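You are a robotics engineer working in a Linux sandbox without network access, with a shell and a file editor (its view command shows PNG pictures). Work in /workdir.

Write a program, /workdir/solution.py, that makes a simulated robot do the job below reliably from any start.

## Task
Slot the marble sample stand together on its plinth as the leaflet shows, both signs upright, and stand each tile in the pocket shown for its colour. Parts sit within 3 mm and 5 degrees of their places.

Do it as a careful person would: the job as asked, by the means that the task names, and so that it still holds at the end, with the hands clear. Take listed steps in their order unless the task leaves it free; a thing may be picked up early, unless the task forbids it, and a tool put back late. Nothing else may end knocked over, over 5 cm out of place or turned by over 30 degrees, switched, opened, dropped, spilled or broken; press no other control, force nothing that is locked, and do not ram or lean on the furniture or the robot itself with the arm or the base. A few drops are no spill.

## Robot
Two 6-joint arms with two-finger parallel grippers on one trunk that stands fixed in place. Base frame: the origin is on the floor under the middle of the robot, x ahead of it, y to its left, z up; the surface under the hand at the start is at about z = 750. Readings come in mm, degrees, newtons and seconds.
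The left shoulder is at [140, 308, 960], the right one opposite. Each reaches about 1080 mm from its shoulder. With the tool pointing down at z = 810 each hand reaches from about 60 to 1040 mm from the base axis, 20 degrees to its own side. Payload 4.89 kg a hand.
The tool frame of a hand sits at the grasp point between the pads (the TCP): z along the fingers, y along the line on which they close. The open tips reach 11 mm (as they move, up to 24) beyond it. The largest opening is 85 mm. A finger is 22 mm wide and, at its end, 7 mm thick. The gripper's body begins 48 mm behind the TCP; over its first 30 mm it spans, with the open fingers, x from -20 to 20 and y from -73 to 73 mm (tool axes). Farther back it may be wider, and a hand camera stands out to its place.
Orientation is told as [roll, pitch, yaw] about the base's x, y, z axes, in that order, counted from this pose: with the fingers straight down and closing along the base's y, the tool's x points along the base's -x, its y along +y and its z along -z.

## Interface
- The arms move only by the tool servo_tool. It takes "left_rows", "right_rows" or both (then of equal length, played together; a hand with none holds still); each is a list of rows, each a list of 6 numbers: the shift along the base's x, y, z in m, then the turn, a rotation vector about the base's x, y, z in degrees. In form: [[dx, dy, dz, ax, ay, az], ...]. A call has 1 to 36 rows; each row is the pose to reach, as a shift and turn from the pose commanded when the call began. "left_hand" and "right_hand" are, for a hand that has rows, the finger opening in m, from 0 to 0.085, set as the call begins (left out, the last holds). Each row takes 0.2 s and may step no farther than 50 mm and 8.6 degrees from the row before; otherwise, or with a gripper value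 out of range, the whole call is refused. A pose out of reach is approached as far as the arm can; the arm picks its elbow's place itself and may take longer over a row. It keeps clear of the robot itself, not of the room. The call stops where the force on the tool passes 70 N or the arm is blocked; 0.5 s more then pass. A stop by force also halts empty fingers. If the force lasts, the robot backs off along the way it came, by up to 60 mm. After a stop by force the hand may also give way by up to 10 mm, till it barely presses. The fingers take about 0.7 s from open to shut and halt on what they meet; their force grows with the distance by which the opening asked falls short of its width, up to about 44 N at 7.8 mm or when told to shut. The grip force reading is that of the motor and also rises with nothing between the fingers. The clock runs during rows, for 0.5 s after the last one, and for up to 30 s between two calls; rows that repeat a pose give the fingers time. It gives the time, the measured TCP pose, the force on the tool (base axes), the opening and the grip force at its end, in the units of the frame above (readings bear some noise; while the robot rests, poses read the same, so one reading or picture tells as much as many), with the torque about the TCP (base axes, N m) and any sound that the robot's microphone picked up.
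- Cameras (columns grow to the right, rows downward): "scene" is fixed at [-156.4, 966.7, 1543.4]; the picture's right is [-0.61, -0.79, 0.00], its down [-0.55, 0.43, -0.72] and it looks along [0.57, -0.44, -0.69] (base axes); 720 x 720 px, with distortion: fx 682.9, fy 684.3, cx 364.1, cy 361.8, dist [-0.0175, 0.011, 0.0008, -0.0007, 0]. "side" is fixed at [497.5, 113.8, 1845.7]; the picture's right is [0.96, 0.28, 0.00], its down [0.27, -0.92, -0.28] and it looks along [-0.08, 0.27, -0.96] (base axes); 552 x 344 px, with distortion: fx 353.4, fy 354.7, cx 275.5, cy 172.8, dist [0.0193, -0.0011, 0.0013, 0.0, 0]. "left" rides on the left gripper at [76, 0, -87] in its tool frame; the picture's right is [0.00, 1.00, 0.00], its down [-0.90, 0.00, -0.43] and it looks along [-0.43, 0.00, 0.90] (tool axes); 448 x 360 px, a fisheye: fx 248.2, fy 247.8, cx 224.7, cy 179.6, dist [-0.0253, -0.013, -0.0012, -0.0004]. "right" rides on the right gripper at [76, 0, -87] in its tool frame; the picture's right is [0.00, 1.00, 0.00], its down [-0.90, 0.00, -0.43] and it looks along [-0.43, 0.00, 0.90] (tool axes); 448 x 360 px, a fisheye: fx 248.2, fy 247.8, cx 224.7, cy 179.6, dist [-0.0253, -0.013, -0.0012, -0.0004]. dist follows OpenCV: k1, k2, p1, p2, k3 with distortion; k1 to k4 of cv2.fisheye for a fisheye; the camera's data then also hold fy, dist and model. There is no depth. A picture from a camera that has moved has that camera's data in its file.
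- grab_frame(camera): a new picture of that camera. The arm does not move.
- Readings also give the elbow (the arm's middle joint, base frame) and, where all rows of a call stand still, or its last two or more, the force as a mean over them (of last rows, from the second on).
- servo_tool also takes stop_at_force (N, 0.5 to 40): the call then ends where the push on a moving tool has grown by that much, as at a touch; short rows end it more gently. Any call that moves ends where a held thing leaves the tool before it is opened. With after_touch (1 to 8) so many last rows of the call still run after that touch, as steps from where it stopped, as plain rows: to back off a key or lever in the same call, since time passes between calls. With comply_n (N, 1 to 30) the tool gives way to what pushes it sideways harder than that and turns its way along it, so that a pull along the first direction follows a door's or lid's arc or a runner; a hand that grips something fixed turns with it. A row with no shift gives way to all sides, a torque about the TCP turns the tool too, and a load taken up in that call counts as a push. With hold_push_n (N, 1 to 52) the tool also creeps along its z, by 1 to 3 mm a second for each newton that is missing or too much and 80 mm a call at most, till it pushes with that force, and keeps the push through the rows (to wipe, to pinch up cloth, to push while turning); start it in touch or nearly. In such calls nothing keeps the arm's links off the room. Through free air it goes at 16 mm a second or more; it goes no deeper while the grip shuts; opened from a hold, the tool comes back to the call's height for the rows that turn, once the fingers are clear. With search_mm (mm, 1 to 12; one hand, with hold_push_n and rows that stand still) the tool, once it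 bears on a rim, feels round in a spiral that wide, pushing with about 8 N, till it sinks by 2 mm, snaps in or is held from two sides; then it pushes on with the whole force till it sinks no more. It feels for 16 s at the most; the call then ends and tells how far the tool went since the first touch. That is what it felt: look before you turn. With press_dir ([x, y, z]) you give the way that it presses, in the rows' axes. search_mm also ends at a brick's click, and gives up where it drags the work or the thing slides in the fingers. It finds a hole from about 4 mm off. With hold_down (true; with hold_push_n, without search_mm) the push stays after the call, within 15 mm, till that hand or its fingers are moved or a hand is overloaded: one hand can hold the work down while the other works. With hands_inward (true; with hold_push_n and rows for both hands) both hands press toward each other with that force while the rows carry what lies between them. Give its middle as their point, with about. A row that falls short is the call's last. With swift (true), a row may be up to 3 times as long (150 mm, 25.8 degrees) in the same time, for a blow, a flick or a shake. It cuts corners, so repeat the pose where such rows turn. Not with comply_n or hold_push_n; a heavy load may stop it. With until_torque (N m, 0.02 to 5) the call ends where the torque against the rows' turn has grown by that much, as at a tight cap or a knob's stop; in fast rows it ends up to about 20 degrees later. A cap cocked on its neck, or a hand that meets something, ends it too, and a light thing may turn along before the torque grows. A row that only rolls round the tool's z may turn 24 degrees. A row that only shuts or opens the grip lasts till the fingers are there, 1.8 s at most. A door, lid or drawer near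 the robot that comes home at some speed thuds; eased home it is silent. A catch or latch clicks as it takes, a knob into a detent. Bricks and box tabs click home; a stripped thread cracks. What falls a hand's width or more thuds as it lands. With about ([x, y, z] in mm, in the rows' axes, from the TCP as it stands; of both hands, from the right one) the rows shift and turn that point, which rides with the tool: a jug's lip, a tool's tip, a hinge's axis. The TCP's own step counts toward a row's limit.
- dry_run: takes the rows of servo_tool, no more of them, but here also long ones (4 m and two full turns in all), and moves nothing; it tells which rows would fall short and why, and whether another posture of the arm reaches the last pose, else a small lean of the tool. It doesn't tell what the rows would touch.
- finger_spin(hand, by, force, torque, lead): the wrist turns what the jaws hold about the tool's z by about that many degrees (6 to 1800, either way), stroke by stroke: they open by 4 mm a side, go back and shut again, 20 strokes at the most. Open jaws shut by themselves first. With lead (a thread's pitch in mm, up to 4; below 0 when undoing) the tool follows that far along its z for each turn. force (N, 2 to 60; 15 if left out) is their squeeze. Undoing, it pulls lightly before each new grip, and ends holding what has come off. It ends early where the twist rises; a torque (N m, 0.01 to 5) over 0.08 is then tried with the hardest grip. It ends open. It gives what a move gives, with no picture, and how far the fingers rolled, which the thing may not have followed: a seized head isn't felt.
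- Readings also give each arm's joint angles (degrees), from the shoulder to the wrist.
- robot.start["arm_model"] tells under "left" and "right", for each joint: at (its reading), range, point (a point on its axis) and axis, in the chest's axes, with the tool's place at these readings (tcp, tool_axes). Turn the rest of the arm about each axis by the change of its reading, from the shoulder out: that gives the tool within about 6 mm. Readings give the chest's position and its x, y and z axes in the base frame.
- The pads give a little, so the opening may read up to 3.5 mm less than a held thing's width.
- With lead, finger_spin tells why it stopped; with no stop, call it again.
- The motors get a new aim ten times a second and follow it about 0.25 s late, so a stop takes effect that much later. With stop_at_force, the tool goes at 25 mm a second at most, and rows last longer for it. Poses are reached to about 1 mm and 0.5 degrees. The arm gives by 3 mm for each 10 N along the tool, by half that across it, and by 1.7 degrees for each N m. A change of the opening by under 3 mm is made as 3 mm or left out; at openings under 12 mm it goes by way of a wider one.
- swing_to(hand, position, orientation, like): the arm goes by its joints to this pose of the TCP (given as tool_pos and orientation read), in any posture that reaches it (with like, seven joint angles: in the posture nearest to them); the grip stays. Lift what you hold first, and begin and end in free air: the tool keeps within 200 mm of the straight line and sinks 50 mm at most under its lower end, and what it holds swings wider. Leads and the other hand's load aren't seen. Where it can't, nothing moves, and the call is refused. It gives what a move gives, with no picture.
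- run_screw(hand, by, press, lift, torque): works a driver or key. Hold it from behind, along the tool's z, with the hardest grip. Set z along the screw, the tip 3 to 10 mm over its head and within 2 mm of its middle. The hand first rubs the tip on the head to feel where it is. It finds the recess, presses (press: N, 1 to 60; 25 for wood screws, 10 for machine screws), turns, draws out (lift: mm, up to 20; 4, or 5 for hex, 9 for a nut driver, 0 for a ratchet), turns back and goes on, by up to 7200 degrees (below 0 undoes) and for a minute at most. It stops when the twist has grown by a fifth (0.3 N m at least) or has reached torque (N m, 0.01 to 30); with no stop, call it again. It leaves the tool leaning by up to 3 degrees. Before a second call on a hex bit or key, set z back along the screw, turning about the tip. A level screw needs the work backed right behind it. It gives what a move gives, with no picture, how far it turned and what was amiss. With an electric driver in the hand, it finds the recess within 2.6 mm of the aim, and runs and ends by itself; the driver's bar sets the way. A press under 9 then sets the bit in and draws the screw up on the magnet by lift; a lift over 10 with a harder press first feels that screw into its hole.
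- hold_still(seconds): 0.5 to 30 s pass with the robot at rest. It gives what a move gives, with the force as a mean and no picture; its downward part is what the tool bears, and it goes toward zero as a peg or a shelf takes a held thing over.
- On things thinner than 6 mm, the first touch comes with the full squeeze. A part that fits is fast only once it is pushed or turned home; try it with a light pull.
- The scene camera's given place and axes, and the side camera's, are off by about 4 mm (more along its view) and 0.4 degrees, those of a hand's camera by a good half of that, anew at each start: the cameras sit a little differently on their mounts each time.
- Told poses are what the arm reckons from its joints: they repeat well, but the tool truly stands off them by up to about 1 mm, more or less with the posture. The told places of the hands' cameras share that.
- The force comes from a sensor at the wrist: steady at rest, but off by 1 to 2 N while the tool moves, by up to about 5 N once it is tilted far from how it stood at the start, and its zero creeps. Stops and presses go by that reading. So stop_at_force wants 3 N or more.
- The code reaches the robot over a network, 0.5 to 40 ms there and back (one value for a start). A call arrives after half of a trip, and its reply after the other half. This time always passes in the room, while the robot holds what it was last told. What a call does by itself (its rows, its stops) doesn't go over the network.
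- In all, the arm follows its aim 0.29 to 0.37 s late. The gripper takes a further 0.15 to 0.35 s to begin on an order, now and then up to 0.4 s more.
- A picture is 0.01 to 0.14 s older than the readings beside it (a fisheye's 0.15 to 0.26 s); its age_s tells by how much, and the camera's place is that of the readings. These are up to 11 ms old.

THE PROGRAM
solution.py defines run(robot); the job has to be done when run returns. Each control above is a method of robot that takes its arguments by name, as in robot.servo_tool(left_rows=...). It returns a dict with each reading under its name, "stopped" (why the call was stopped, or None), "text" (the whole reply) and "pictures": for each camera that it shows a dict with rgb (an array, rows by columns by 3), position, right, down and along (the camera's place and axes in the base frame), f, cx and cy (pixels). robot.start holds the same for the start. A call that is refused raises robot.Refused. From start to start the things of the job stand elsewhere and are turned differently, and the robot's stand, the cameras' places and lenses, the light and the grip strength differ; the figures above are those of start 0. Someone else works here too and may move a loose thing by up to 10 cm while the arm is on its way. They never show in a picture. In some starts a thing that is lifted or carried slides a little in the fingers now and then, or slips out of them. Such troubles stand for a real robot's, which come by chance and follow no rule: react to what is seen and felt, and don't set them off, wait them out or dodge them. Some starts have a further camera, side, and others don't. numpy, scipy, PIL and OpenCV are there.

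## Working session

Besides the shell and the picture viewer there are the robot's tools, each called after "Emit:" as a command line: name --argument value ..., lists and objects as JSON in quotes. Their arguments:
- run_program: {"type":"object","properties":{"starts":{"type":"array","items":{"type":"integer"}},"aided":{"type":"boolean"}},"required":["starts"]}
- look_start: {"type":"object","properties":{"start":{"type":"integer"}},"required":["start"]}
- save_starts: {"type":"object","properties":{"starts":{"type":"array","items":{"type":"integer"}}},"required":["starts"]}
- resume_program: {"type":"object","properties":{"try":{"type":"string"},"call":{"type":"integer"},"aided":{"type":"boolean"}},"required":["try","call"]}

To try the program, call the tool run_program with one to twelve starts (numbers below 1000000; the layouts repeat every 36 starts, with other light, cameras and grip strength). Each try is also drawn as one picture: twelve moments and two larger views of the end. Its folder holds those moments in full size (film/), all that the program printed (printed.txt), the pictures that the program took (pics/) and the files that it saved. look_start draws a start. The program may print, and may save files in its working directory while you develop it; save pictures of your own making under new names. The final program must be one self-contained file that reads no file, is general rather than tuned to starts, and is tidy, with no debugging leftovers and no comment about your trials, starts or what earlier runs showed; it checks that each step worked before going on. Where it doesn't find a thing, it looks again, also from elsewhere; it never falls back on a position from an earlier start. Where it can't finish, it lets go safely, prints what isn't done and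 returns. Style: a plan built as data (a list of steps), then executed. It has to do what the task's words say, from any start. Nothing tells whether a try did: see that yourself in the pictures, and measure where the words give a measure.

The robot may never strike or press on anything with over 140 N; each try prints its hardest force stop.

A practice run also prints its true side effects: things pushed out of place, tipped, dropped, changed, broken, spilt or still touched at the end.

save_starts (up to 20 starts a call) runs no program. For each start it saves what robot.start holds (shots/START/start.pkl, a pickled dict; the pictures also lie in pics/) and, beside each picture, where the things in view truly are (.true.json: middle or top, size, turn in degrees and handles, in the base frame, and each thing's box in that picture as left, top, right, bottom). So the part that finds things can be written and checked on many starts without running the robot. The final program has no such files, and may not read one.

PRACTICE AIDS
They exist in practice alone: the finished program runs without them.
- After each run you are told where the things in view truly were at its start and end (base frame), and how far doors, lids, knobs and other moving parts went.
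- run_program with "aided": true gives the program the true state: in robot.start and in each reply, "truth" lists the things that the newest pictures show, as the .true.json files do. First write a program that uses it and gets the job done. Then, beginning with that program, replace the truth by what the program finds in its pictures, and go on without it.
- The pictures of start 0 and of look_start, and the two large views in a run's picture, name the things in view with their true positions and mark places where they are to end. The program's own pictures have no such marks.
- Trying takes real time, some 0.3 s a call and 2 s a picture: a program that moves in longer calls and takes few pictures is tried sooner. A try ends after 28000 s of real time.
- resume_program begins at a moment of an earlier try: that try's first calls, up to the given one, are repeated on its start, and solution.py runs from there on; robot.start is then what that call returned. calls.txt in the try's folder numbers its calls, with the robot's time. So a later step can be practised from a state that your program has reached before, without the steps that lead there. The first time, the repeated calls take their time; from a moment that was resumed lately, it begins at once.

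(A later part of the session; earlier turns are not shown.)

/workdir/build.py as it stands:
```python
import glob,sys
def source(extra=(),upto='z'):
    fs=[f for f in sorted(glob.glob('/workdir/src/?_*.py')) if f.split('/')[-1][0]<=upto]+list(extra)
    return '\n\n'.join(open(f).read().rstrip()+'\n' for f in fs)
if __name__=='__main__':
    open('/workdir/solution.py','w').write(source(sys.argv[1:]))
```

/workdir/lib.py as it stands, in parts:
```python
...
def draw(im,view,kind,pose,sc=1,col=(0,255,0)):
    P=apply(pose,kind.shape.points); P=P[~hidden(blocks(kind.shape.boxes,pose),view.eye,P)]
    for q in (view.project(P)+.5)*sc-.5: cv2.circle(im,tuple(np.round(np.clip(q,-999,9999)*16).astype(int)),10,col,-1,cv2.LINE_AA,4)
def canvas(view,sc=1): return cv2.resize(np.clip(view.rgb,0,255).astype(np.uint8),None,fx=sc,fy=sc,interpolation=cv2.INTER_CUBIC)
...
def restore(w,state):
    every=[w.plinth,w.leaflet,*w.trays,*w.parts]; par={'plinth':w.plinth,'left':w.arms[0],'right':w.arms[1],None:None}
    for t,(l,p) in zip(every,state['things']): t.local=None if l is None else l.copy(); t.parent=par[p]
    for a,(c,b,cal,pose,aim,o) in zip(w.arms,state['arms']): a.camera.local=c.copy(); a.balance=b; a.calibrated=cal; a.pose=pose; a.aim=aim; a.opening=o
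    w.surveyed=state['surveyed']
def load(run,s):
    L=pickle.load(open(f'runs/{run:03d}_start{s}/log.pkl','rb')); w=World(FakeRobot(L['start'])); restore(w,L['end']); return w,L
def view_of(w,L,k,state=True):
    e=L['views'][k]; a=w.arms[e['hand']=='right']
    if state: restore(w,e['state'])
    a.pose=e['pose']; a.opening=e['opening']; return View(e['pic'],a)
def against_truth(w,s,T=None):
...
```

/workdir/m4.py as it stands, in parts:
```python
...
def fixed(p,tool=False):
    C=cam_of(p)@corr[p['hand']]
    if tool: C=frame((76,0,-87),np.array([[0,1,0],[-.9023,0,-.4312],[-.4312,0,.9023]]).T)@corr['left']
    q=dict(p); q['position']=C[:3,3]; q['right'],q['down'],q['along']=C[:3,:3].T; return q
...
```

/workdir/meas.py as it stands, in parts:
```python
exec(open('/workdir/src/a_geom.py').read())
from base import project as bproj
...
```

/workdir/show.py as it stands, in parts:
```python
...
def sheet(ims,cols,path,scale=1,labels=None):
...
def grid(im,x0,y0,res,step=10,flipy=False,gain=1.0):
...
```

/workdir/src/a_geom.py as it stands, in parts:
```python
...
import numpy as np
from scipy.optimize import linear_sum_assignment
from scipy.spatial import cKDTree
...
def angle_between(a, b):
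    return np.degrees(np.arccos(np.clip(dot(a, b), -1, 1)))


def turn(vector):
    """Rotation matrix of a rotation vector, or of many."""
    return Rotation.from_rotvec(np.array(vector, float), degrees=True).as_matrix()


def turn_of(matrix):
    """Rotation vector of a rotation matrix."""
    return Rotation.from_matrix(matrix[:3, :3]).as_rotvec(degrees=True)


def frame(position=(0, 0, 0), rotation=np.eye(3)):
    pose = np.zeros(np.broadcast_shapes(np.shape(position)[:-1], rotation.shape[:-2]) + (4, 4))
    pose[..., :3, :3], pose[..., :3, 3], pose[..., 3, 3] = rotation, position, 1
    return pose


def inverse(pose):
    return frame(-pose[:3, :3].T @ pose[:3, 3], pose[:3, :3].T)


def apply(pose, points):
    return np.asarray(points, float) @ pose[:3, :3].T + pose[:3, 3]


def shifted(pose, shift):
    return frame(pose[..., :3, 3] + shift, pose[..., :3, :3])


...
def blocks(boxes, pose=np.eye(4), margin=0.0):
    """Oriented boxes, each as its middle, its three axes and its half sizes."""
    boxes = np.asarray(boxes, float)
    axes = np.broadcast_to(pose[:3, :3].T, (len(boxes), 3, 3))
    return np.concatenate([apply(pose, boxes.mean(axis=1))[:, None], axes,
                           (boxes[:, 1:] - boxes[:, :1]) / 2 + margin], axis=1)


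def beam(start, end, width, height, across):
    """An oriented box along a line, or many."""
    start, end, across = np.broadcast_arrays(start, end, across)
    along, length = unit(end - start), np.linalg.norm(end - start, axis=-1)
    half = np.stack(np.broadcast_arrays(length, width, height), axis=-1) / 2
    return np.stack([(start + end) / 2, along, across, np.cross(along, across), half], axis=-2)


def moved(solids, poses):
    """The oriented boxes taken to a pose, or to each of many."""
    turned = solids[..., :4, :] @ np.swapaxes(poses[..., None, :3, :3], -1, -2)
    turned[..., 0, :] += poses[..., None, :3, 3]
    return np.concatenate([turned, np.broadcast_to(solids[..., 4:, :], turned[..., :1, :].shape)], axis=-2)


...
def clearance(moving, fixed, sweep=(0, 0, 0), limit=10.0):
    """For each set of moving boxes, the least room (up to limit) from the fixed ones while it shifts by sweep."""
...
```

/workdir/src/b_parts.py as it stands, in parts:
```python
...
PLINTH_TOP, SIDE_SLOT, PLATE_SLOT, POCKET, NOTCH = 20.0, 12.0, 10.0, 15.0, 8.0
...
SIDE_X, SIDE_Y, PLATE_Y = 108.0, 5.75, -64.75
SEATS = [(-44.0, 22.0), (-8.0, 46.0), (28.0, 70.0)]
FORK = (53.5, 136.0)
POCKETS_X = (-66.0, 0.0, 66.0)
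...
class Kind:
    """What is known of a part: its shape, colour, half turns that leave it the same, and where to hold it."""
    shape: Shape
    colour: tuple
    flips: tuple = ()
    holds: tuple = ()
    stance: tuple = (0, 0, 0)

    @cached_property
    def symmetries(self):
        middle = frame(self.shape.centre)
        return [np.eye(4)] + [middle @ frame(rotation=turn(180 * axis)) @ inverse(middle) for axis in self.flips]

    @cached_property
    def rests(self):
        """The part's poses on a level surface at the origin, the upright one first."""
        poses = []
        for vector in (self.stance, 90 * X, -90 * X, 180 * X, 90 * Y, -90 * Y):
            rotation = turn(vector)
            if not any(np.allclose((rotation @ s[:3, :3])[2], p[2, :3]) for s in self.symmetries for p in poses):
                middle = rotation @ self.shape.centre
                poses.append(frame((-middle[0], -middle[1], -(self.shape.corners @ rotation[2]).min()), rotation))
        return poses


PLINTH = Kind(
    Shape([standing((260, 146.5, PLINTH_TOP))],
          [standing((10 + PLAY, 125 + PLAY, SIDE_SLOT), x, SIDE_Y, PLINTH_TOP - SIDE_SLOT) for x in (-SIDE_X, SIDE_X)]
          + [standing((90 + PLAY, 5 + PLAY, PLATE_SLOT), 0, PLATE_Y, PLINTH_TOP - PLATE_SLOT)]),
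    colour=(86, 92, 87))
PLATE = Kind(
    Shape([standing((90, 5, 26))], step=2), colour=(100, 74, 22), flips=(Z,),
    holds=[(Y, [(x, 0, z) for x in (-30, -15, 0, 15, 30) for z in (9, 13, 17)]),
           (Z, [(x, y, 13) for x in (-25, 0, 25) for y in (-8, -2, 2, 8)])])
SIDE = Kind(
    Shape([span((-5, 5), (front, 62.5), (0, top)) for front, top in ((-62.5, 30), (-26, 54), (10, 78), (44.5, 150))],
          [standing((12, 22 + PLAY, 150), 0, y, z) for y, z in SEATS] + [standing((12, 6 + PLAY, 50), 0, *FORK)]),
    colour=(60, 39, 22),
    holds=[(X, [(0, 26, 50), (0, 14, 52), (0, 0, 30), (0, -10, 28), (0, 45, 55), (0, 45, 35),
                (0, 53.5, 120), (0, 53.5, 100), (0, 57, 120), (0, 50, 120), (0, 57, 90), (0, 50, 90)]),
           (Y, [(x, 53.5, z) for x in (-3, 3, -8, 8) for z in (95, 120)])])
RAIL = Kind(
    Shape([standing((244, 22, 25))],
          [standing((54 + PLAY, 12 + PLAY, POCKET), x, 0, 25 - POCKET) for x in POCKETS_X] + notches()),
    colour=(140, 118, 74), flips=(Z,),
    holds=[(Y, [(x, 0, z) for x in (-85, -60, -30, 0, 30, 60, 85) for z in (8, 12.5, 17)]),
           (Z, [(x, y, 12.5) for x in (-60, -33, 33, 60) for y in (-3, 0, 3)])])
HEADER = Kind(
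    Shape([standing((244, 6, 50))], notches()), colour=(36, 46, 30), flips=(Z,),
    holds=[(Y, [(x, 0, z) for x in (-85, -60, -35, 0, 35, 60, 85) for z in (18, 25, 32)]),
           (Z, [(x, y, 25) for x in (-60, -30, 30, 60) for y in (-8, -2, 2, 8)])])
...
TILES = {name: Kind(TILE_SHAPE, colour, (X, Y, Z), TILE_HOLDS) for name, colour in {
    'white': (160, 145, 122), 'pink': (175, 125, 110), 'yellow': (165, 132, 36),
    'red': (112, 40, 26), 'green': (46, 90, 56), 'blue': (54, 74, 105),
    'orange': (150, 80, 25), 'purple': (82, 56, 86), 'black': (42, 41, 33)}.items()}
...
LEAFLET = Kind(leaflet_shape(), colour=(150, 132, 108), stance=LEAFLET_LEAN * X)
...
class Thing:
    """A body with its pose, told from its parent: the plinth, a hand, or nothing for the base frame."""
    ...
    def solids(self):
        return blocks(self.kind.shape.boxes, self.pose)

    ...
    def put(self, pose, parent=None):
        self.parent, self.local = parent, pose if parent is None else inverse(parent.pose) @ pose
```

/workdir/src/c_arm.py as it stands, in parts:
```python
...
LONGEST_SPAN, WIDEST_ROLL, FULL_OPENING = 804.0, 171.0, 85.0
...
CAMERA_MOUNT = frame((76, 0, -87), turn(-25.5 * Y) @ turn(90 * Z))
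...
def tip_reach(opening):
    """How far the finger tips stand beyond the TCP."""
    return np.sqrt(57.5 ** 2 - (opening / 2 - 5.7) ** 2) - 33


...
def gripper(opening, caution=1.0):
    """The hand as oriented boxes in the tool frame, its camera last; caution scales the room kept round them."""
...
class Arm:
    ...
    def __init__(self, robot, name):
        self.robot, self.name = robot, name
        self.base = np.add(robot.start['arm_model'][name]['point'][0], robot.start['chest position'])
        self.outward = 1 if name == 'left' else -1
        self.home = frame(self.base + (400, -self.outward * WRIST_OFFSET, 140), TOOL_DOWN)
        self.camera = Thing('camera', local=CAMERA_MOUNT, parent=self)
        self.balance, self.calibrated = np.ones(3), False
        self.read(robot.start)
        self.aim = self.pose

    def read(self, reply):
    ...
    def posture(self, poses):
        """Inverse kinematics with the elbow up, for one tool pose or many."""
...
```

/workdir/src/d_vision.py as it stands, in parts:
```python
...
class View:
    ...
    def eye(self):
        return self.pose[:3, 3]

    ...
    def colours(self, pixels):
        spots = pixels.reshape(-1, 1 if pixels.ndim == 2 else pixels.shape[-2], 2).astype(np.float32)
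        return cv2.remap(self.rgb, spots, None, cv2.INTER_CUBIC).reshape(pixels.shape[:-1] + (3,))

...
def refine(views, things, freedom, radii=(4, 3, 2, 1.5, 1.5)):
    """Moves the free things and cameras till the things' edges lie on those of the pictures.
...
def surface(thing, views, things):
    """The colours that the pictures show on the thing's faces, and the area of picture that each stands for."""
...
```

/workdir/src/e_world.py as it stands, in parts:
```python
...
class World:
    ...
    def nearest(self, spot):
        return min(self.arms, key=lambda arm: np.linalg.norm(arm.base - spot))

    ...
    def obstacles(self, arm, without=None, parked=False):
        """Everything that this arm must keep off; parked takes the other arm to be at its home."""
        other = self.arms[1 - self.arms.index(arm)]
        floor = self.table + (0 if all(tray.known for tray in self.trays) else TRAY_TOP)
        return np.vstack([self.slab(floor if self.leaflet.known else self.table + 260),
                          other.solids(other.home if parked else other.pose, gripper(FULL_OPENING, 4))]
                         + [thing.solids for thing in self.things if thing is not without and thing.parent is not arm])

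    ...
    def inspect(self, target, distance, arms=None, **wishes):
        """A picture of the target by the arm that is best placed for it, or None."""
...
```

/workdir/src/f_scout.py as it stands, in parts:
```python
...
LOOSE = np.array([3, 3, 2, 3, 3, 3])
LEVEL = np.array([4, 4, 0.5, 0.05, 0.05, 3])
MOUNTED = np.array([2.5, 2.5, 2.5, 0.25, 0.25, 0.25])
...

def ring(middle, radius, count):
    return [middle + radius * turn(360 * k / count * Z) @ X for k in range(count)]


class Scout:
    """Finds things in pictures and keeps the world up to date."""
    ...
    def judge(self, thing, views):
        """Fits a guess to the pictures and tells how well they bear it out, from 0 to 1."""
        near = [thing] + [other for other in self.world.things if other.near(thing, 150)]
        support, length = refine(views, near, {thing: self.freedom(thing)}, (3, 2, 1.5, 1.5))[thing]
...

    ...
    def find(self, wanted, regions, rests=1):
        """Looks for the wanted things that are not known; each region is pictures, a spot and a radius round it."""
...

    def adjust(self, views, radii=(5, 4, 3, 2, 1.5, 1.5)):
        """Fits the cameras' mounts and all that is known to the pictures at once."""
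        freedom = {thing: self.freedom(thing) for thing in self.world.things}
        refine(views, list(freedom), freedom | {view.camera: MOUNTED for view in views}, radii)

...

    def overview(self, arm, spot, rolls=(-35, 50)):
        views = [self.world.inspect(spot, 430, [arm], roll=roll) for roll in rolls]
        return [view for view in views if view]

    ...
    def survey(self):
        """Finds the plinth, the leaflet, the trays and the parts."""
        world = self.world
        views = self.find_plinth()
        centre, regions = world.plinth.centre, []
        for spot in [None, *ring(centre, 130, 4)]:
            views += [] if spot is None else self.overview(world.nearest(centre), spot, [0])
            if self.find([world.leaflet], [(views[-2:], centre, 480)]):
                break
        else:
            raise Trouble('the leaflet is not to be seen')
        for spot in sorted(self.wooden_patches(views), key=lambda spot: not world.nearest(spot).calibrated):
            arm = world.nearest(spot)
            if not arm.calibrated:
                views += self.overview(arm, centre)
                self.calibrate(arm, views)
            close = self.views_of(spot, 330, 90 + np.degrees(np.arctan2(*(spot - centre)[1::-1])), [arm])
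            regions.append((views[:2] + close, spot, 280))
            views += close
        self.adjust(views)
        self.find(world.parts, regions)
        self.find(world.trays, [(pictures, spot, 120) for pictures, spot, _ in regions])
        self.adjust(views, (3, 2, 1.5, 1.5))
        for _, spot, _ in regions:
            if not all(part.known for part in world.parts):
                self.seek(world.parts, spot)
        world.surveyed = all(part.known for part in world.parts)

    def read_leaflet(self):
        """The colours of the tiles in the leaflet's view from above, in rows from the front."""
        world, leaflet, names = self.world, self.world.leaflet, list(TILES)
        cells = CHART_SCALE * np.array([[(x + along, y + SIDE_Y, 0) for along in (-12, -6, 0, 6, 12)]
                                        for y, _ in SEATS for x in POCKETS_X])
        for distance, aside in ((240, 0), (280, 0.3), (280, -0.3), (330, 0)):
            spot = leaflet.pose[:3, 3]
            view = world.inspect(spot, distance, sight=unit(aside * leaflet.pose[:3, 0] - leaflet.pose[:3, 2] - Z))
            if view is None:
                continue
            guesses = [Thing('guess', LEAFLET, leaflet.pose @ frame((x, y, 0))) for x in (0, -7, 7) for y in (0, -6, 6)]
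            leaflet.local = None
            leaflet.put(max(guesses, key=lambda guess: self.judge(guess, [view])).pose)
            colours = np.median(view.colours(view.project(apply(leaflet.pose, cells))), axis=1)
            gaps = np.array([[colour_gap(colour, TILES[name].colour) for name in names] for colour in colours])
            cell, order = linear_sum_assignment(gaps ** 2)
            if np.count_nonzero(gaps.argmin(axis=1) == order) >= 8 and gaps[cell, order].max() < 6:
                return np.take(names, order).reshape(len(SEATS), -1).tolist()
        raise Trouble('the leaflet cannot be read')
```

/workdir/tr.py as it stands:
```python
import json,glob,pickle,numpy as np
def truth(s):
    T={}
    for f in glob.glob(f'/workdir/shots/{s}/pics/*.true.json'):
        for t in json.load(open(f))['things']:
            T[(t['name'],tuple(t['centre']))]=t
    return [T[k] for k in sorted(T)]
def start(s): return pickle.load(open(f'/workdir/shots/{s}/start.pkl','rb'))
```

View /workdir/v/a.png

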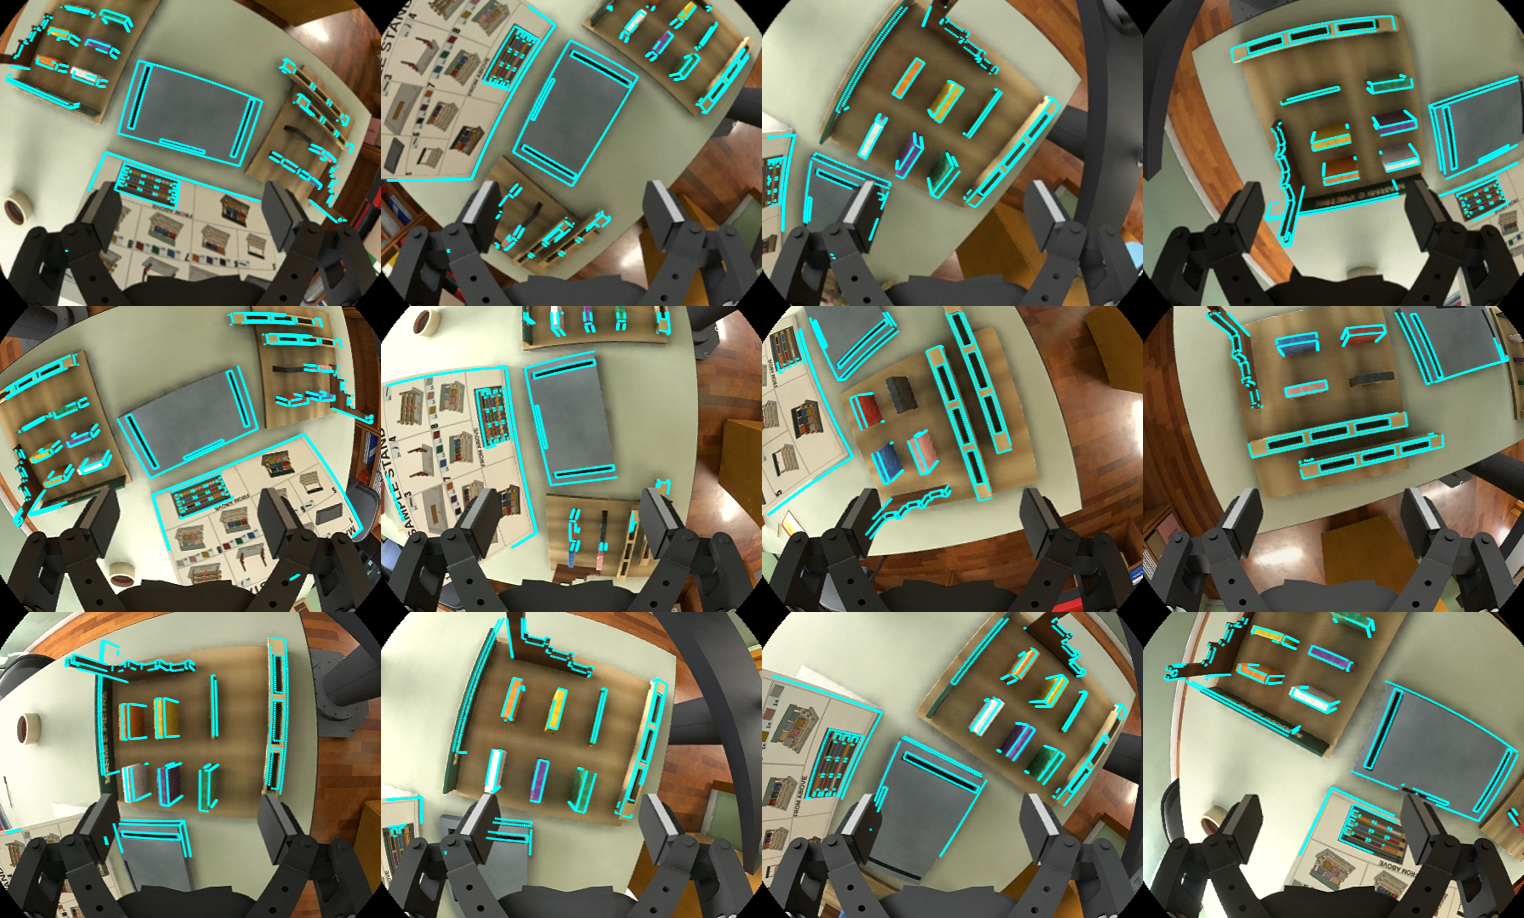

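```bash
cd /workdir && python - <<'E'
s=open('src/f_scout.py').read()
a=s.index("    def adjust(self"); b=s.index("    def overview(")
s=s[:a]+'''    def best_fit(self, thing, view, shifts):
        """The pose that suits one picture best, of those reached from each of some shifts in the thing's own axes."""
        guesses = [Thing('guess', thing.kind, thing.pose @ frame(shift)) for shift in shifts]

        def support(guess):
            return refine([view], [guess], {guess: LOOSE}, (3, 2, 1.5, 1.5))[guess][0]

        return max(guesses, key=support).pose

    def adjust(self, views):
        """Fits the cameras' mounts and all that is known to the pictures at once."""
        freedom = {thing: self.freedom(thing) for thing in self.world.things}
        self.world.plinth.local[2, 3] = self.world.table
        refine(views, list(freedom), freedom | {view.camera: MOUNTED / 3 for view in views}, (3, 2, 1.5, 1.5))

    def calibrate(self, arm, views):
        """Finds how the hand's camera sits and what colour cast it has, from its pictures of the plinth."""
        plinth, corners = self.world.plinth, PLINTH.shape.corners
        seen = [inverse(view.pose) @ self.best_fit(plinth, view, grid(4, 2)) for view in views]
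        doubts = np.concatenate([MOUNTED, LEVEL / (10 if self.world.working else 1)])

        def changed(change):
            return [frame(pose[:3, 3] + part[:3], turn(part[3:]) @ pose[:3, :3])
                    for pose, part in zip((CAMERA_MOUNT, plinth.pose), (change * doubts).reshape(2, 6))]

        def errors(change):
            mount, pose = changed(change)
            misses = [apply(view.tool @ mount @ local, corners) - apply(pose, corners) for view, local in zip(views, seen)]
            return np.concatenate([np.ravel(misses * np.array([1, 1, 0.4])), change])

        arm.camera.local, plinth.local = changed(least_squares(errors, np.zeros(12)).x)
        gain = PLINTH.colour / np.median(surface(plinth, views, [plinth])[0], axis=0).clip(1)
        arm.balance, arm.calibrated = np.clip(gain / gain.mean(), 0.8, 1.25), True
        for view in views:
            view.rgb *= np.float32(arm.balance)

'''+s[b:]
s=s.replace("def overview(self, arm, spot, rolls=(-35, 50)):\n        views = [self.world.inspect(spot, 430, [arm], roll=roll) for roll in rolls]",
"def overview(self, arm, spot, rolls=(-60, 70), distance=430):\n        views = [self.world.inspect(spot, distance, [arm], roll=roll) for roll in rolls]")
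s=s.replace("""                views += self.overview(arm, centre)
                self.calibrate(arm, views)
""","""                own = self.overview(arm, centre)
                self.calibrate(arm, own)
                views += own
""")
s=s.replace("        self.adjust(views, (3, 2, 1.5, 1.5))\n","")
s=s.replace("""        world.surveyed = all(part.known for part in world.parts)
""","""        world.surveyed = True
        for arm in sorted(world.working, key=lambda arm: arm is world.nearest(centre)):
            views += self.overview(arm, centre, (75, -75), 215)
        self.adjust(views)
""")
s=s.replace("""            guesses = [Thing('guess', LEAFLET, leaflet.pose @ frame((x, y, 0))) for x in (0, -7, 7) for y in (0, -6, 6)]
            leaflet.local = None
            leaflet.put(max(guesses, key=lambda guess: self.judge(guess, [view])).pose)
""","""            leaflet.put(self.best_fit(leaflet, view, grid(6, 1)))
""")
s=s.replace("def ring(","""def grid(step, count):
    return [(x, y, 0) for x, y in itertools.product(step * np.arange(-count, count + 1), repeat=2)]


def ring(""")
open('src/f_scout.py','w').write(s)
s=open('src/a_geom.py').read()
s=s.replace("import linear_sum_assignment","import least_squares, linear_sum_assignment")
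open('src/a_geom.py','w').write(s)
E
cat > _a.py <<'E'
from lib import *
for s,groups in ((3,[(0,1)]),(11,[(0,1),(6,7)]),(27,[(0,1)]),(30,[(0,1),(4,5)])):
    w,L=load(9,s); S=Scout(w); restore(w,L['views'][0]['state']); t0=time.time(); A=[]
    for g in groups:
        V=[view_of(w,L,k,False) for k in g]; a=w.arms[L['views'][g[0]]['hand']=='right']; A+=V
        if not w.plinth.known: S.find([w.plinth],[(V[:1],np.array([600,200,750]),600)])
        S.calibrate(a,V); print(s,a.name,a.camera.local[:3,3]-CAMERA_MOUNT[:3,3],turn_of(a.camera.local@inverse(CAMERA_MOUNT)),w.plinth.centre,np.array(refine(V,[w.plinth],{w.plinth:LEVEL/100})[w.plinth]),round(time.time()-t0,1))
    S.adjust(A); print('   ',[a.camera.local[:3,3]-CAMERA_MOUNT[:3,3] for a in w.working],w.plinth.centre,against_truth(w,s)[:18])
E
python _a.py | sed 's/array//g; s/np.float64//g'
```

```text
3 left [-2.27  1.74 -1.18] [-0.06  0.05 -0.03] [513.11 388.76 757.79] [   0.82 1748.08] 0.6
    [([-2.  ,  1.69, -2.35])] [513.03 388.91 759.57] plinth(0,-0,-0) br
11 right [2.96 3.06 1.01] [-0.08 -0.23 -0.04] [757.23 -34.28 760.3 ] [   0.6  1746.43] 0.5
11 left [ 0.71 -0.43 -1.17] [ 0.06 -0.13 -0.13] [757.53 -35.04 760.3 ] [   0.74 1530.45] 0.9
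    [([ 0.61, -0.37, -1.09]), ([2.63, 2.74, 1.11])] [757.76 -35.07 760.34] plinth(-0,-0,0) br
27 left [-1.21  0.65 -1.79] [ 0.12 -0.01  0.02] [445.12 603.52 756.83] [   0.62 1679.21] 0.5
    [([-0.91,  0.48, -2.96])] [445.19 603.38 759.56] plinth(0,0,-0) bra
30 right [-2.84  1.53 -0.01] [-0.05 -0.15 -0.03] [758.47 -66.41 760.38] [   0.7  1774.42] 0.5
30 left [-0.79  2.36 -0.84] [-0.03  0.    0.01] [758.41 -66.6  760.38] [   0.8  1413.27] 0.9
    [([-0.8 ,  2.39, -0.68]), ([-2.88,  1.51,  0.26])] [758.46 -66.47 760.25] plinth(-1,1,0) bra
```

```bash
cd /workdir && cat > _a.py <<'E'
from lib import *
for s,g in ((11,(0,1,2,3,11)),(30,(0,1,2,3))):
    w,L=load(9,s); S=Scout(w); a=w.arms[1]; a.camera.local=CAMERA_MOUNT.copy()
    t=[t for t in tr.truth(s) if 'plinth' in t['name']][0]; w.plinth.put(frame((*t['centre'][:2],750),turn(t['yaw']*Z)))
    ims=[]
    for k in g:
        v=view_of(w,L,k,False); P=S.best_fit(w.plinth,v,grid(4,2)); th=Thing('g',PLINTH,P)
        d=P[:3,3]-w.plinth.pose[:3,3]; q=refine([v],[th],{th:LOOSE/100})[th]
        p=L['views'][k]['pic']
        print(s,k,'in tool',d@v.tool[:3,:3],turn_of(P@inverse(w.plinth.pose)),np.array(q),'roll',a.posture(v.tool)['roll'].round(),'told',apply(inverse(v.tool),p['position']),p.get('age_s'))
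        im=canvas(v,1.7); draw(im,v,PLINTH,P,1.7); ims.append(im)
    if s==11: sheet(ims[:2],2,'v/a.png')
E
python _a.py | sed 's/array//g; s/np.float64//g'
```

```text
11 0 in tool [-0.09 -3.18 -0.47] [ 0.03  1.25 -0.1 ] [  0.61 873.97] roll -32.0 told [ 76.46   0.21 -86.93] 0.253
11 1 in tool [-1.87 -2.75 -0.93] [-0.76  0.7  -0.3 ] [  0.58 867.86] roll 54.0 told [ 75.34   0.62 -87.25] 0.251
11 2 in tool [ 0.48 -2.7   0.11] [-0.5   0.63 -0.23] [  0.6 937.6] roll -2.0 told [ 76.06   0.35 -87.27] 0.233
11 3 in tool [-0.02 -2.97 -0.66] [-1.3   0.08 -0.38] [  0.61 708.44] roll -0.0 told [ 76.15   0.72 -87.01] 0.235
11 11 in tool [-4.87 -2.96 -1.44] [ 0.9  -1.78  0.12] [  0.94 365.69] roll 37.0 told [ 75.82   0.53 -86.97] 0.224
30 0 in tool [ 4.74 -1.5   0.03] [ 0.44  0.25 -0.07] [  0.71 882.98] roll -29.0 told [ 76.6   -0.01 -87.15] 0.235
30 1 in tool [ 3.44 -1.6  -0.09] [-0.07 -0.36 -0.18] [  0.69 888.39] roll 57.0 told [ 75.64   0.39 -87.26] 0.232
30 2 in tool [-0.83 -3.97 -0.13] [ 1.64 -0.83  0.37] [  0.83 458.37] roll 73.0 told [ 75.64   0.73 -87.3 ] 0.232
30 3 in tool [ 5.48 -1.98  1.05] [0.33 0.41 0.05] [  0.92 693.86] roll -70.0 told [ 76.36  -0.36 -87.27] 0.229
```

View /workdir/v/a.png

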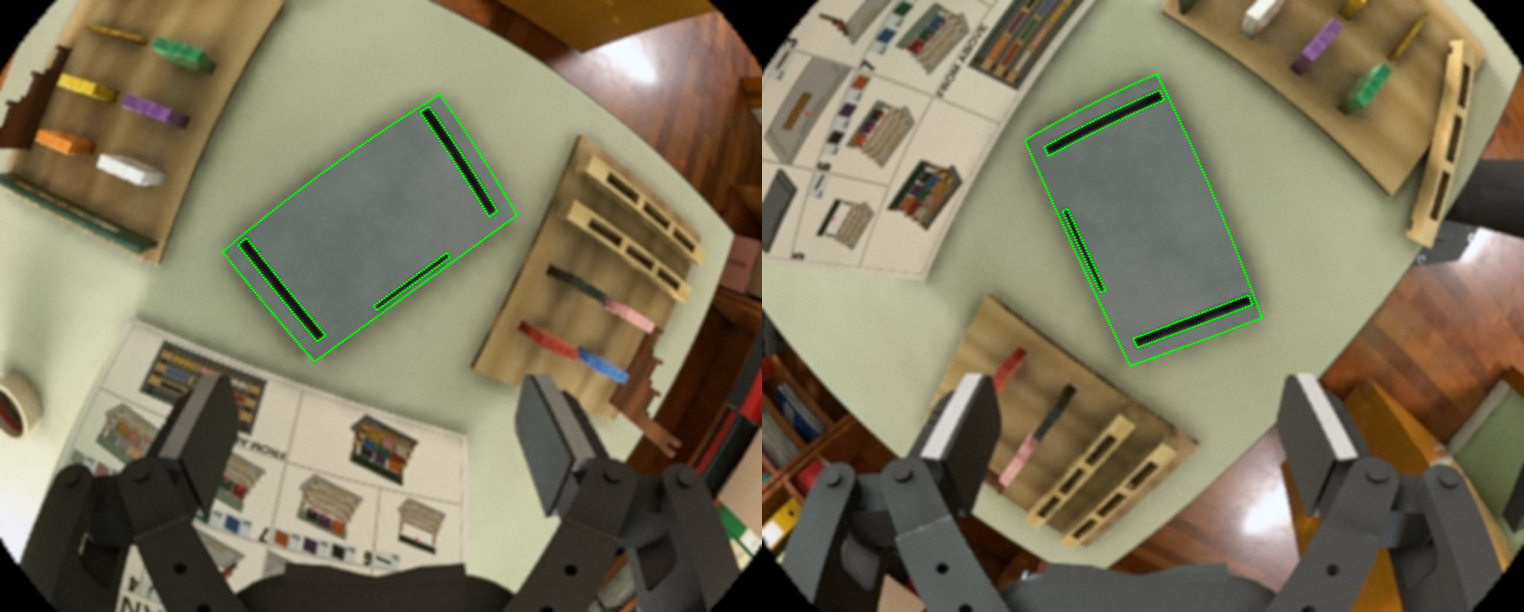

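```bash
cd /workdir && cat > src/g_grips.py <<'E'
# ---------------------------------------------------------------- choosing grips

SMALLEST_PAD, WORST = 110.0, 1e3


def opening_for(width, spare=4.5):
    return round(max(width + spare, 14.0), 1)


def hand_solids(width):
    """The hand, both shut on a part of that width and just open."""
    return np.vstack([gripper(opening_for(width)), gripper(width)[:10]])


class Grips:
    """The ways to hold a kind of part: tool poses in the part's frame, with their widths and costs."""

    def __init__(self, kind):
        boxes, found = kind.shape.boxes, []
        pad = np.stack(np.meshgrid(np.arange(-10, 11, 2.0), 0, -np.arange(0.5, 37, 1.0)), axis=-1).reshape(-1, 3)
        for axis, spots in kind.holds:
            k = axis.argmax()
            for spot, sign, angle in itertools.product(spots, (-1, 1), np.arange(0, 360, 7.5)):
                way = turn(angle * axis) @ np.roll(axis, 1)
                rotation = np.column_stack([np.cross(sign * axis, way), sign * axis, way])
                points = spot + pad @ rotation.T
                over = np.delete((points[:, None] > boxes[:, 0]) & (points[:, None] < boxes[:, 1]), k, axis=2).all(axis=2)
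                lows = np.where(over, boxes[:, 0, k], np.inf).min(axis=1)
                highs = np.where(over, boxes[:, 1, k], -np.inf).max(axis=1)
                width, touching = highs.max() - lows.min(), (lows == lows.min()) & (highs == highs.max())
                if 0 < width < FULL_OPENING - 10 and 2 * touching.sum() >= SMALLEST_PAD:
                    tip = spot + axis * (lows.min() + width / 2 - spot[k])
                    lever = points[touching].mean(axis=0) - kind.pivot
                    cost = 3 * max(1 - touching.sum() / 220, 0) ** 2 + (np.linalg.norm(np.delete(lever, k)) / 55) ** 2
                    found.append((frame(tip - tip_reach(width) * way, rotation), round(width, 1), cost))
        tools, widths, costs = map(np.array, zip(*found))
        free = np.zeros(len(tools), bool)
        for width in set(widths):
            hand = np.delete(hand_solids(width), [0, 5, 17, 22], axis=0)
            free[widths == width] = clearance(moved(hand, tools[widths == width]), blocks(boxes), limit=2) > 1
        self.tools, self.widths, self.costs = tools[free], widths[free], costs[free]


@cache
def grips_of(kind):
    return Grips(kind)


@dataclass
class Transfer:
    """One pick and put: the hold is the tool's pose in the part's frame; the part is let go so far above its target."""
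    arm: Arm
    hold: np.ndarray
    width: float
    target: np.ndarray
    drop: float
    final: bool
    cost: float


class Planner:
    """Finds how to take one part to a goal: at once, or by setting it down on the way for another grip."""

    def __init__(self, world, part):
        self.world, self.part, self.grips = world, part, grips_of(part.kind)
        self.fixed = {arm: world.obstacles(arm, without=part, parked=True) for arm in world.working}

    def strain(self, arm, tools):
        """What reach and tilt cost at these tool poses."""
        tilt = angle_between(tools[..., :3, 2], -Z)
        slack = np.minimum(arm.slack(tools), arm.slack(shifted(tools, 40 * Z)) + 1)
        return np.where((slack > 2) & (tilt < 100), (tilt / 42) ** 2 + np.maximum(12 - slack, 0) / 6, WORST)

    def rate(self, arm, pose, so_far):
        """Adds to each grip's cost what it takes to come down to the part at that pose, and to go up again."""
        tools = pose @ self.grips.tools
        costs = so_far + self.strain(arm, tools)
        for width in set(self.grips.widths):
            chosen = (self.grips.widths == width) & (costs < WORST)
            if chosen.any():
                room = clearance(arm.solids(tools[chosen], hand_solids(width)), self.fixed[arm], 250 * Z, limit=5)
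                costs[chosen] += np.where(room > 0, 1.5 * (1 - room / 5) ** 2, WORST)
        return costs

    def finishes(self, arm, goal, drops, so_far):
        """For each grip its least cost with the put at the goal, and the target and drop that give it."""
        ways = [(goal @ symmetry, drop) for symmetry in self.part.kind.symmetries for drop in drops]
        costs, back = [], self.world.plinth.pose[:3, 1]
        for target, drop in ways:
            cameras = (target @ self.grips.tools @ CAMERA_MOUNT)[:, :3, 3]
            behind = np.clip((cameras - goal[:3, 3]) @ back / 60, 0, 1)
            costs.append(self.rate(arm, shifted(target, drop * Z), so_far + 3 * behind + drop / 5))
        return np.min(costs, axis=0), [ways[k] for k in np.argmin(costs, axis=0)]

    def transfer(self, arm, costs, target, drop, final):
        best = costs.argmin()
        return Transfer(arm, self.grips.tools[best], self.grips.widths[best], target, drop, final, costs[best])

    def bare_spots(self, count=6):
        """Spots on the bare table between the trays, the plinth and the leaflet, the roomiest first."""
        world = self.world
        things = [thing for thing in world.things if thing is not self.part]
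        corners = np.vstack([apply(thing.pose, thing.kind.shape.corners) for thing in things if not thing.kind.holds])
        hull = cv2.convexHull(np.float32(corners[corners[:, 2] < world.table + 25, :2]))
        spots = world.plinth.pose[:3, 3] + np.array(grid(15, 24))
        spots = spots[[cv2.pointPolygonTest(hull, tuple(spot[:2]), True) > 15 for spot in spots]]
        posts = beam(spots + Z, spots + 2 * Z, 1, 1, X)[:, None]
        rooms = clearance(posts, np.vstack([thing.solids for thing in things]), 40 * Z, limit=70)
        for _ in range(count):
            best = rooms.argmax()
            if rooms[best] > 15:
                yield spots[best]
            rooms[np.linalg.norm(spots - spots[best], axis=1) < 60] = 0

    def stages(self):
        """Poses in which the part could stand by itself on the bare table, each with its cost."""
        poses, costs = zip(*[(frame(spot, turn(yaw * Z)) @ rest, 4 / tipping) for spot in self.bare_spots()
                             for rest, tipping in self.part.kind.stands for yaw in range(0, 360, 15)] or [(np.eye(4), WORST)])
        others = np.vstack([thing.solids for thing in self.world.things if thing is not self.part])
        room = clearance(moved(blocks([self.part.kind.shape.bounds]), np.array(poses)), others, 200 * Z, limit=40)
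        return np.array(poses)[room > 12], (costs + 2 * (1 - room / 40))[room > 12]

    def by_stage(self, picks, goal, drops):
        """The first of two transfers; failing that, one to a stage from which the search can start afresh."""
        arms, tools, (poses, bases) = list(picks), self.grips.tools, self.stages()
        puts = {arm: self.finishes(arm, goal, drops, self.grips.costs)[0] for arm in arms}

        def hope(ends):
            bounds = [(self.strain(arm, poses[:, None] @ tools[few]) + ends[arm][few]).min(axis=1)
                      for arm in arms for few in [np.argsort(ends[arm])[:240:2]]]
            return np.min(bounds, axis=0)

        options = []
        for k in np.argsort(bases + hope(picks) + np.minimum(hope(puts), WORST / 2))[:60]:
            first = min((self.transfer(arm, self.rate(arm, poses[k], picks[arm]), poses[k], 0, False) for arm in arms),
                        key=lambda transfer: transfer.cost)
            if first.cost < WORST:
                second = min(self.rate(arm, poses[k], puts[arm]).min() for arm in arms)
                first.cost += bases[k] + min(second, WORST / 2 + 20 * self.world.random.random())
                options.append(first)
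                if sum(option.cost < WORST / 2 for option in options) >= 10:
                    break
        return options

    def plan(self, goal, drops=(0,)):
        """The next transfer on the way to the goal, or None."""
        part = self.part
        picks = {arm: self.rate(arm, part.pose, self.grips.costs) for arm in self.world.working}
        options = []
        for arm, so_far in picks.items():
            costs, ways = self.finishes(arm, goal, drops, so_far)
            options.append(self.transfer(arm, costs, *ways[costs.argmin()], True))
        if min(option.cost for option in options) > 14 and min(costs.min() for costs in picks.values()) < WORST:
            options += self.by_stage(picks, goal, drops)
        best = min(options, key=lambda option: option.cost + 6 * (not option.final))
        return best if best.cost < WORST else None
E
python - <<'E'
s=open('/workdir/src/b_parts.py').read()
a=s.index("    @cached_property\n    def rests"); b=s.index("PLINTH = Kind(")
s=s[:a]+'''    @cached_property
    def attitudes(self):
        """The part's poses on a level surface at the origin, the upright one first."""
        rotations = turn([self.stance, 90 * X, -90 * X, 180 * X, 90 * Y, -90 * Y])
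        return [frame((*-(r @ self.shape.centre)[:2], -(self.shape.corners @ r[2]).min()), r) for r in rotations]

    @cached_property
    def rests(self):
        """The attitudes that look different from each other."""
        poses = []
        for pose in self.attitudes:
            if not any(np.allclose((pose @ symmetry)[2, :3], p[2, :3]) for symmetry in self.symmetries for p in poses):
                poses.append(pose)
        return poses

    @cached_property
    def pivot(self):
        """The centre of mass."""
        boxes = self.shape.boxes
        return np.average(boxes.mean(axis=1), axis=0, weights=np.prod(boxes[:, 1] - boxes[:, 0], axis=1))

    @cached_property
    def stands(self):
        """The attitudes in which the part stands by itself, each with the lean that would tip it."""
        found = []
        for pose in self.attitudes:
            points, middle = apply(pose, self.shape.points), apply(pose, self.pivot)
            foot = points[points[:, 2] < 0.01, :2] - middle[:2]
            found.append((pose, np.degrees(np.arctan2(min(*foot.max(axis=0), *-foot.min(axis=0)), middle[2]))))
        return [(pose, tipping) for pose, tipping in found if tipping > 3]


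'''+s[b:]
open('/workdir/src/b_parts.py','w').write(s)
E
cat > src/h_plan.py <<'E'
# ---------------------------------------------------------------- the plan


@dataclass(eq=False)
class Step:
    """One part to fit. Its place is told from the plinth; rims are the heights above it at which it can catch.

    It bears on the parts of earlier steps (or on the plinth, for None) at the two points given with them.
    """
    label: str
    kind: Kind
    place: np.ndarray
    rims: tuple
    bearings: tuple
    drops: tuple = (0,)
    part: Thing = None


def make_plan(colours):
    """The steps in the leaflet's order; colours holds the tiles' names in rows from the front."""
    foot = PLINTH_TOP - SIDE_SLOT
    plate = Step('the brass plate', PLATE, frame((0, PLATE_Y, PLINTH_TOP - PLATE_SLOT)), (PLATE_SLOT,),
                 ((None, -40 * X), (None, 40 * X)))
    sides = [Step(f'the {name} side', SIDE, frame((x, SIDE_Y, foot)), (SIDE_SLOT,), ((None, -60 * Y), (None, 60 * Y)))
             for name, x in (('left', -SIDE_X), ('right', SIDE_X))]
    on_sides = ((sides[0], -SIDE_X * X), (sides[1], SIDE_X * X))
    rails = [Step(f'the {name} rail', RAIL, frame((0, SIDE_Y + y, foot + z - NOTCH)), (2 * NOTCH, NOTCH), on_sides)
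             for name, (y, z) in zip(('front', 'middle', 'back'), SEATS)]
    header = Step('the header sign', HEADER, frame((0, SIDE_Y + FORK[0], foot + FORK[1] - NOTCH)),
                  (SIDE.shape.size[2] - FORK[1] + NOTCH, NOTCH), on_sides)
    tiles = [Step(f'the {row[k]} tile', TILES[row[k]], rail.place @ frame((POCKETS_X[k], 0, RAIL.shape.size[2] - POCKET)),
                  (POCKET,), ((rail, -25 * X), (rail, 25 * X)), drops=(0, 4, 8))
             for rail, row in zip(rails[::-1], colours[::-1]) for k in (0, 2, 1)]
    return [plate, *sides, *rails, header, *tiles]
E
cat >> lib.py <<'E'
COLOURS=[['white','pink','yellow'],['red','green','blue'],['orange','purple','black']]
def describe(t,part,w):
    tool=t.target@t.hold; pick=part.pose@t.hold; I=inverse(w.plinth.pose)
    return (f"{t.arm.name[0]} {'final' if t.final else 'STAGE'} c{t.cost:.1f} w{t.width:.0f} tip{apply(inverse(part.kind.rests[0])@np.eye(4) if 0 else np.eye(4),apply(t.hold,(0,0,tip_reach(t.width)))).round().astype(int)} tilt{angle_between(pick[:3,2],-Z):.0f}/{angle_between(tool[:3,2],-Z):.0f} "
            f"cam{(apply(I@tool,CAMERA_MOUNT[:3,3])-apply(I,t.target[:3,3])).round().astype(int)} drop{t.drop}")
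E
cat > _c.py <<'E'
from lib import *
def planall(w,verbose=True):
    tot=0
    for st in make_plan(COLOURS):
        for n in range(4):
            t0=time.time(); opts=[(Planner(w,p).plan(w.plinth.pose@st.place,st.drops),p) for p in w.loose if p.kind is st.kind]
            opts=[o for o in opts if o[0]]
            if not opts: print('  ',st.label,'NO PLAN'); break
            t,p=min(opts,key=lambda o:o[0].cost)
            if verbose or not t.final or t.cost>8: print('  ',st.label,describe(t,p,w),f'{time.time()-t0:.1f}s')
            p.put(t.target,w.plinth if t.final else None)
            if t.final: break
if __name__=='__main__':
  for s in map(int,sys.argv[1:]):
    w,L=load(9,s); S=Scout(w); V=[view_of(w,L,k,False) for k in range(len(L['views']))][:10]
    F=room(s); S.find(w.trays,[(V,apply(F,(k*295,-70,0)),100) for k in (-1,1)]); print(s,[(apply(inverse(F),t.centre).round(),round(turn_of(inverse(F)@t.pose)[2])) for t in w.trays if t.known])
    planall(w)
E
python _c.py 27 11| sed 's/array//g; s/np.float64//g'
```

```text
27 [(([298., -60.,   5.]), -176), (([-282.,  -98.,    5.]), -173)]
   the brass plate NO PLAN
   the left side l final c0.2 w10 tip[ 0 26 50] tilt8/7 cam[  0 -64 151] drop0 0.7s
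   the right side l final c0.2 w10 tip[ 0 26 50] tilt8/7 cam[  0 -64 151] drop0 0.0s
   the front rail l final c0.1 w22 tip[0 0 8] tilt0/0 cam[ 76   0 119] drop0 2.7s
   the middle rail l final c0.6 w22 tip[0 0 8] tilt15/15 cam[-102    0   96] drop0 1.5s
   the back rail l STAGE c9.2 w25 tip[60  3 12] tilt38/53 cam[-58 125 -53] drop0 1.5s
   the back rail l final c3.6 w22 tip[30  0  8] tilt75/15 cam[-72   0  96] drop0 0.0s
   the header sign l final c0.0 w6 tip[ 0  0 18] tilt1/0 cam[ 76   0 129] drop0 0.7s
   the orange tile l final c0.4 w54 tip[ 0 -3 30] tilt9/7 cam[  0 -92 127] drop0 0.4s
   the black tile l final c0.3 w54 tip[ 0 -3 30] tilt7/7 cam[  0 -92 127] drop0 0.5s
   the purple tile l final c4.6 w54 tip[ 0  3 48] tilt0/0 cam[  0 -79 155] drop8 0.4s
   the red tile l final c0.2 w54 tip[ 0  0 30] tilt7/7 cam[  0 -89 127] drop0 0.4s
   the blue tile l final c0.2 w54 tip[ 0  0 30] tilt7/7 cam[  0 -89 127] drop0 0.5s
   the green tile l final c4.6 w54 tip[ 0 -3 48] tilt2/0 cam[  0 -73 155] drop8 0.3s
   the white tile l final c0.2 w54 tip[ 0  3 30] tilt1/0 cam[  0 -79 137] drop0 0.3s
   the yellow tile l final c0.2 w54 tip[ 0  3 30] tilt0/0 cam[  0 -79 137] drop0 0.3s
   the pink tile l final c4.6 w54 tip[ 0 -3 48] tilt1/0 cam[  0 -79 155] drop8 0.6s
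11 [(([307., -70.,   6.]), -2), (([-309.,  -71.,    6.]), 0)]
   the brass plate r final c0.9 w5 tip[ 0  0 17] tilt1/0 cam[ 76   0 128] drop0 0.1s
   the left side r final c3.0 w10 tip[ 0  0 30] tilt23/23 cam[  0  28 162] drop0 0.3s
   the right side l final c2.8 w10 tip[ 0  0 30] tilt31/30 cam[   0 -122   89] drop0 0.0s
   the front rail l final c0.9 w22 tip[ 0  0 12] tilt1/0 cam[ 76   0 124] drop0 0.3s
   the middle rail l final c0.1 w22 tip[0 0 8] tilt1/0 cam[ 76   0 119] drop0 0.2s
   the back rail l final c0.2 w22 tip[0 0 8] tilt12/0 cam[ 76   0 119] drop0 0.2s
   the header sign r final c0.0 w6 tip[ 0  0 18] tilt1/0 cam[ 76   0 129] drop0 0.1s
   the orange tile r final c2.7 w54 tip[ 0  0 30] tilt15/15 cam[  0  46 153] drop0 0.2s
   the black tile l final c0.3 w54 tip[ 0  3 30] tilt8/8 cam[  0 -92 127] drop0 0.2s
   the purple tile r final c7.6 w54 tip[ 0 -3 48] tilt1/0 cam[  0  73 155] drop8 0.2s
   the red tile l final c2.7 w54 tip[ 0  3 48] tilt15/15 cam[  0 -49 171] drop0 0.1s
   the blue tile l final c2.7 w54 tip[ 0  3 30] tilt21/23 cam[   0 -108  100] drop0 0.1s
   the green tile r final c7.6 w54 tip[ 0 -3 48] tilt1/0 cam[  0  79 155] drop8 0.2s
   the white tile r final c3.2 w54 tip[ 0  3 30] tilt7/8 cam[  0  58 146] drop0 0.2s
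   the yellow tile r final c4.5 w54 tip[ 0  0 30] tilt6/8 cam[  0  61 146] drop0 0.2s
   the pink tile l STAGE c5.4 w54 tip[ 0  3 30] tilt16/15 cam[ -1  98 114] drop0 2.0s
   the pink tile l final c4.6 w54 tip[ 0  3 48] tilt0/0 cam[  0 -73 155] drop8 0.3s
```

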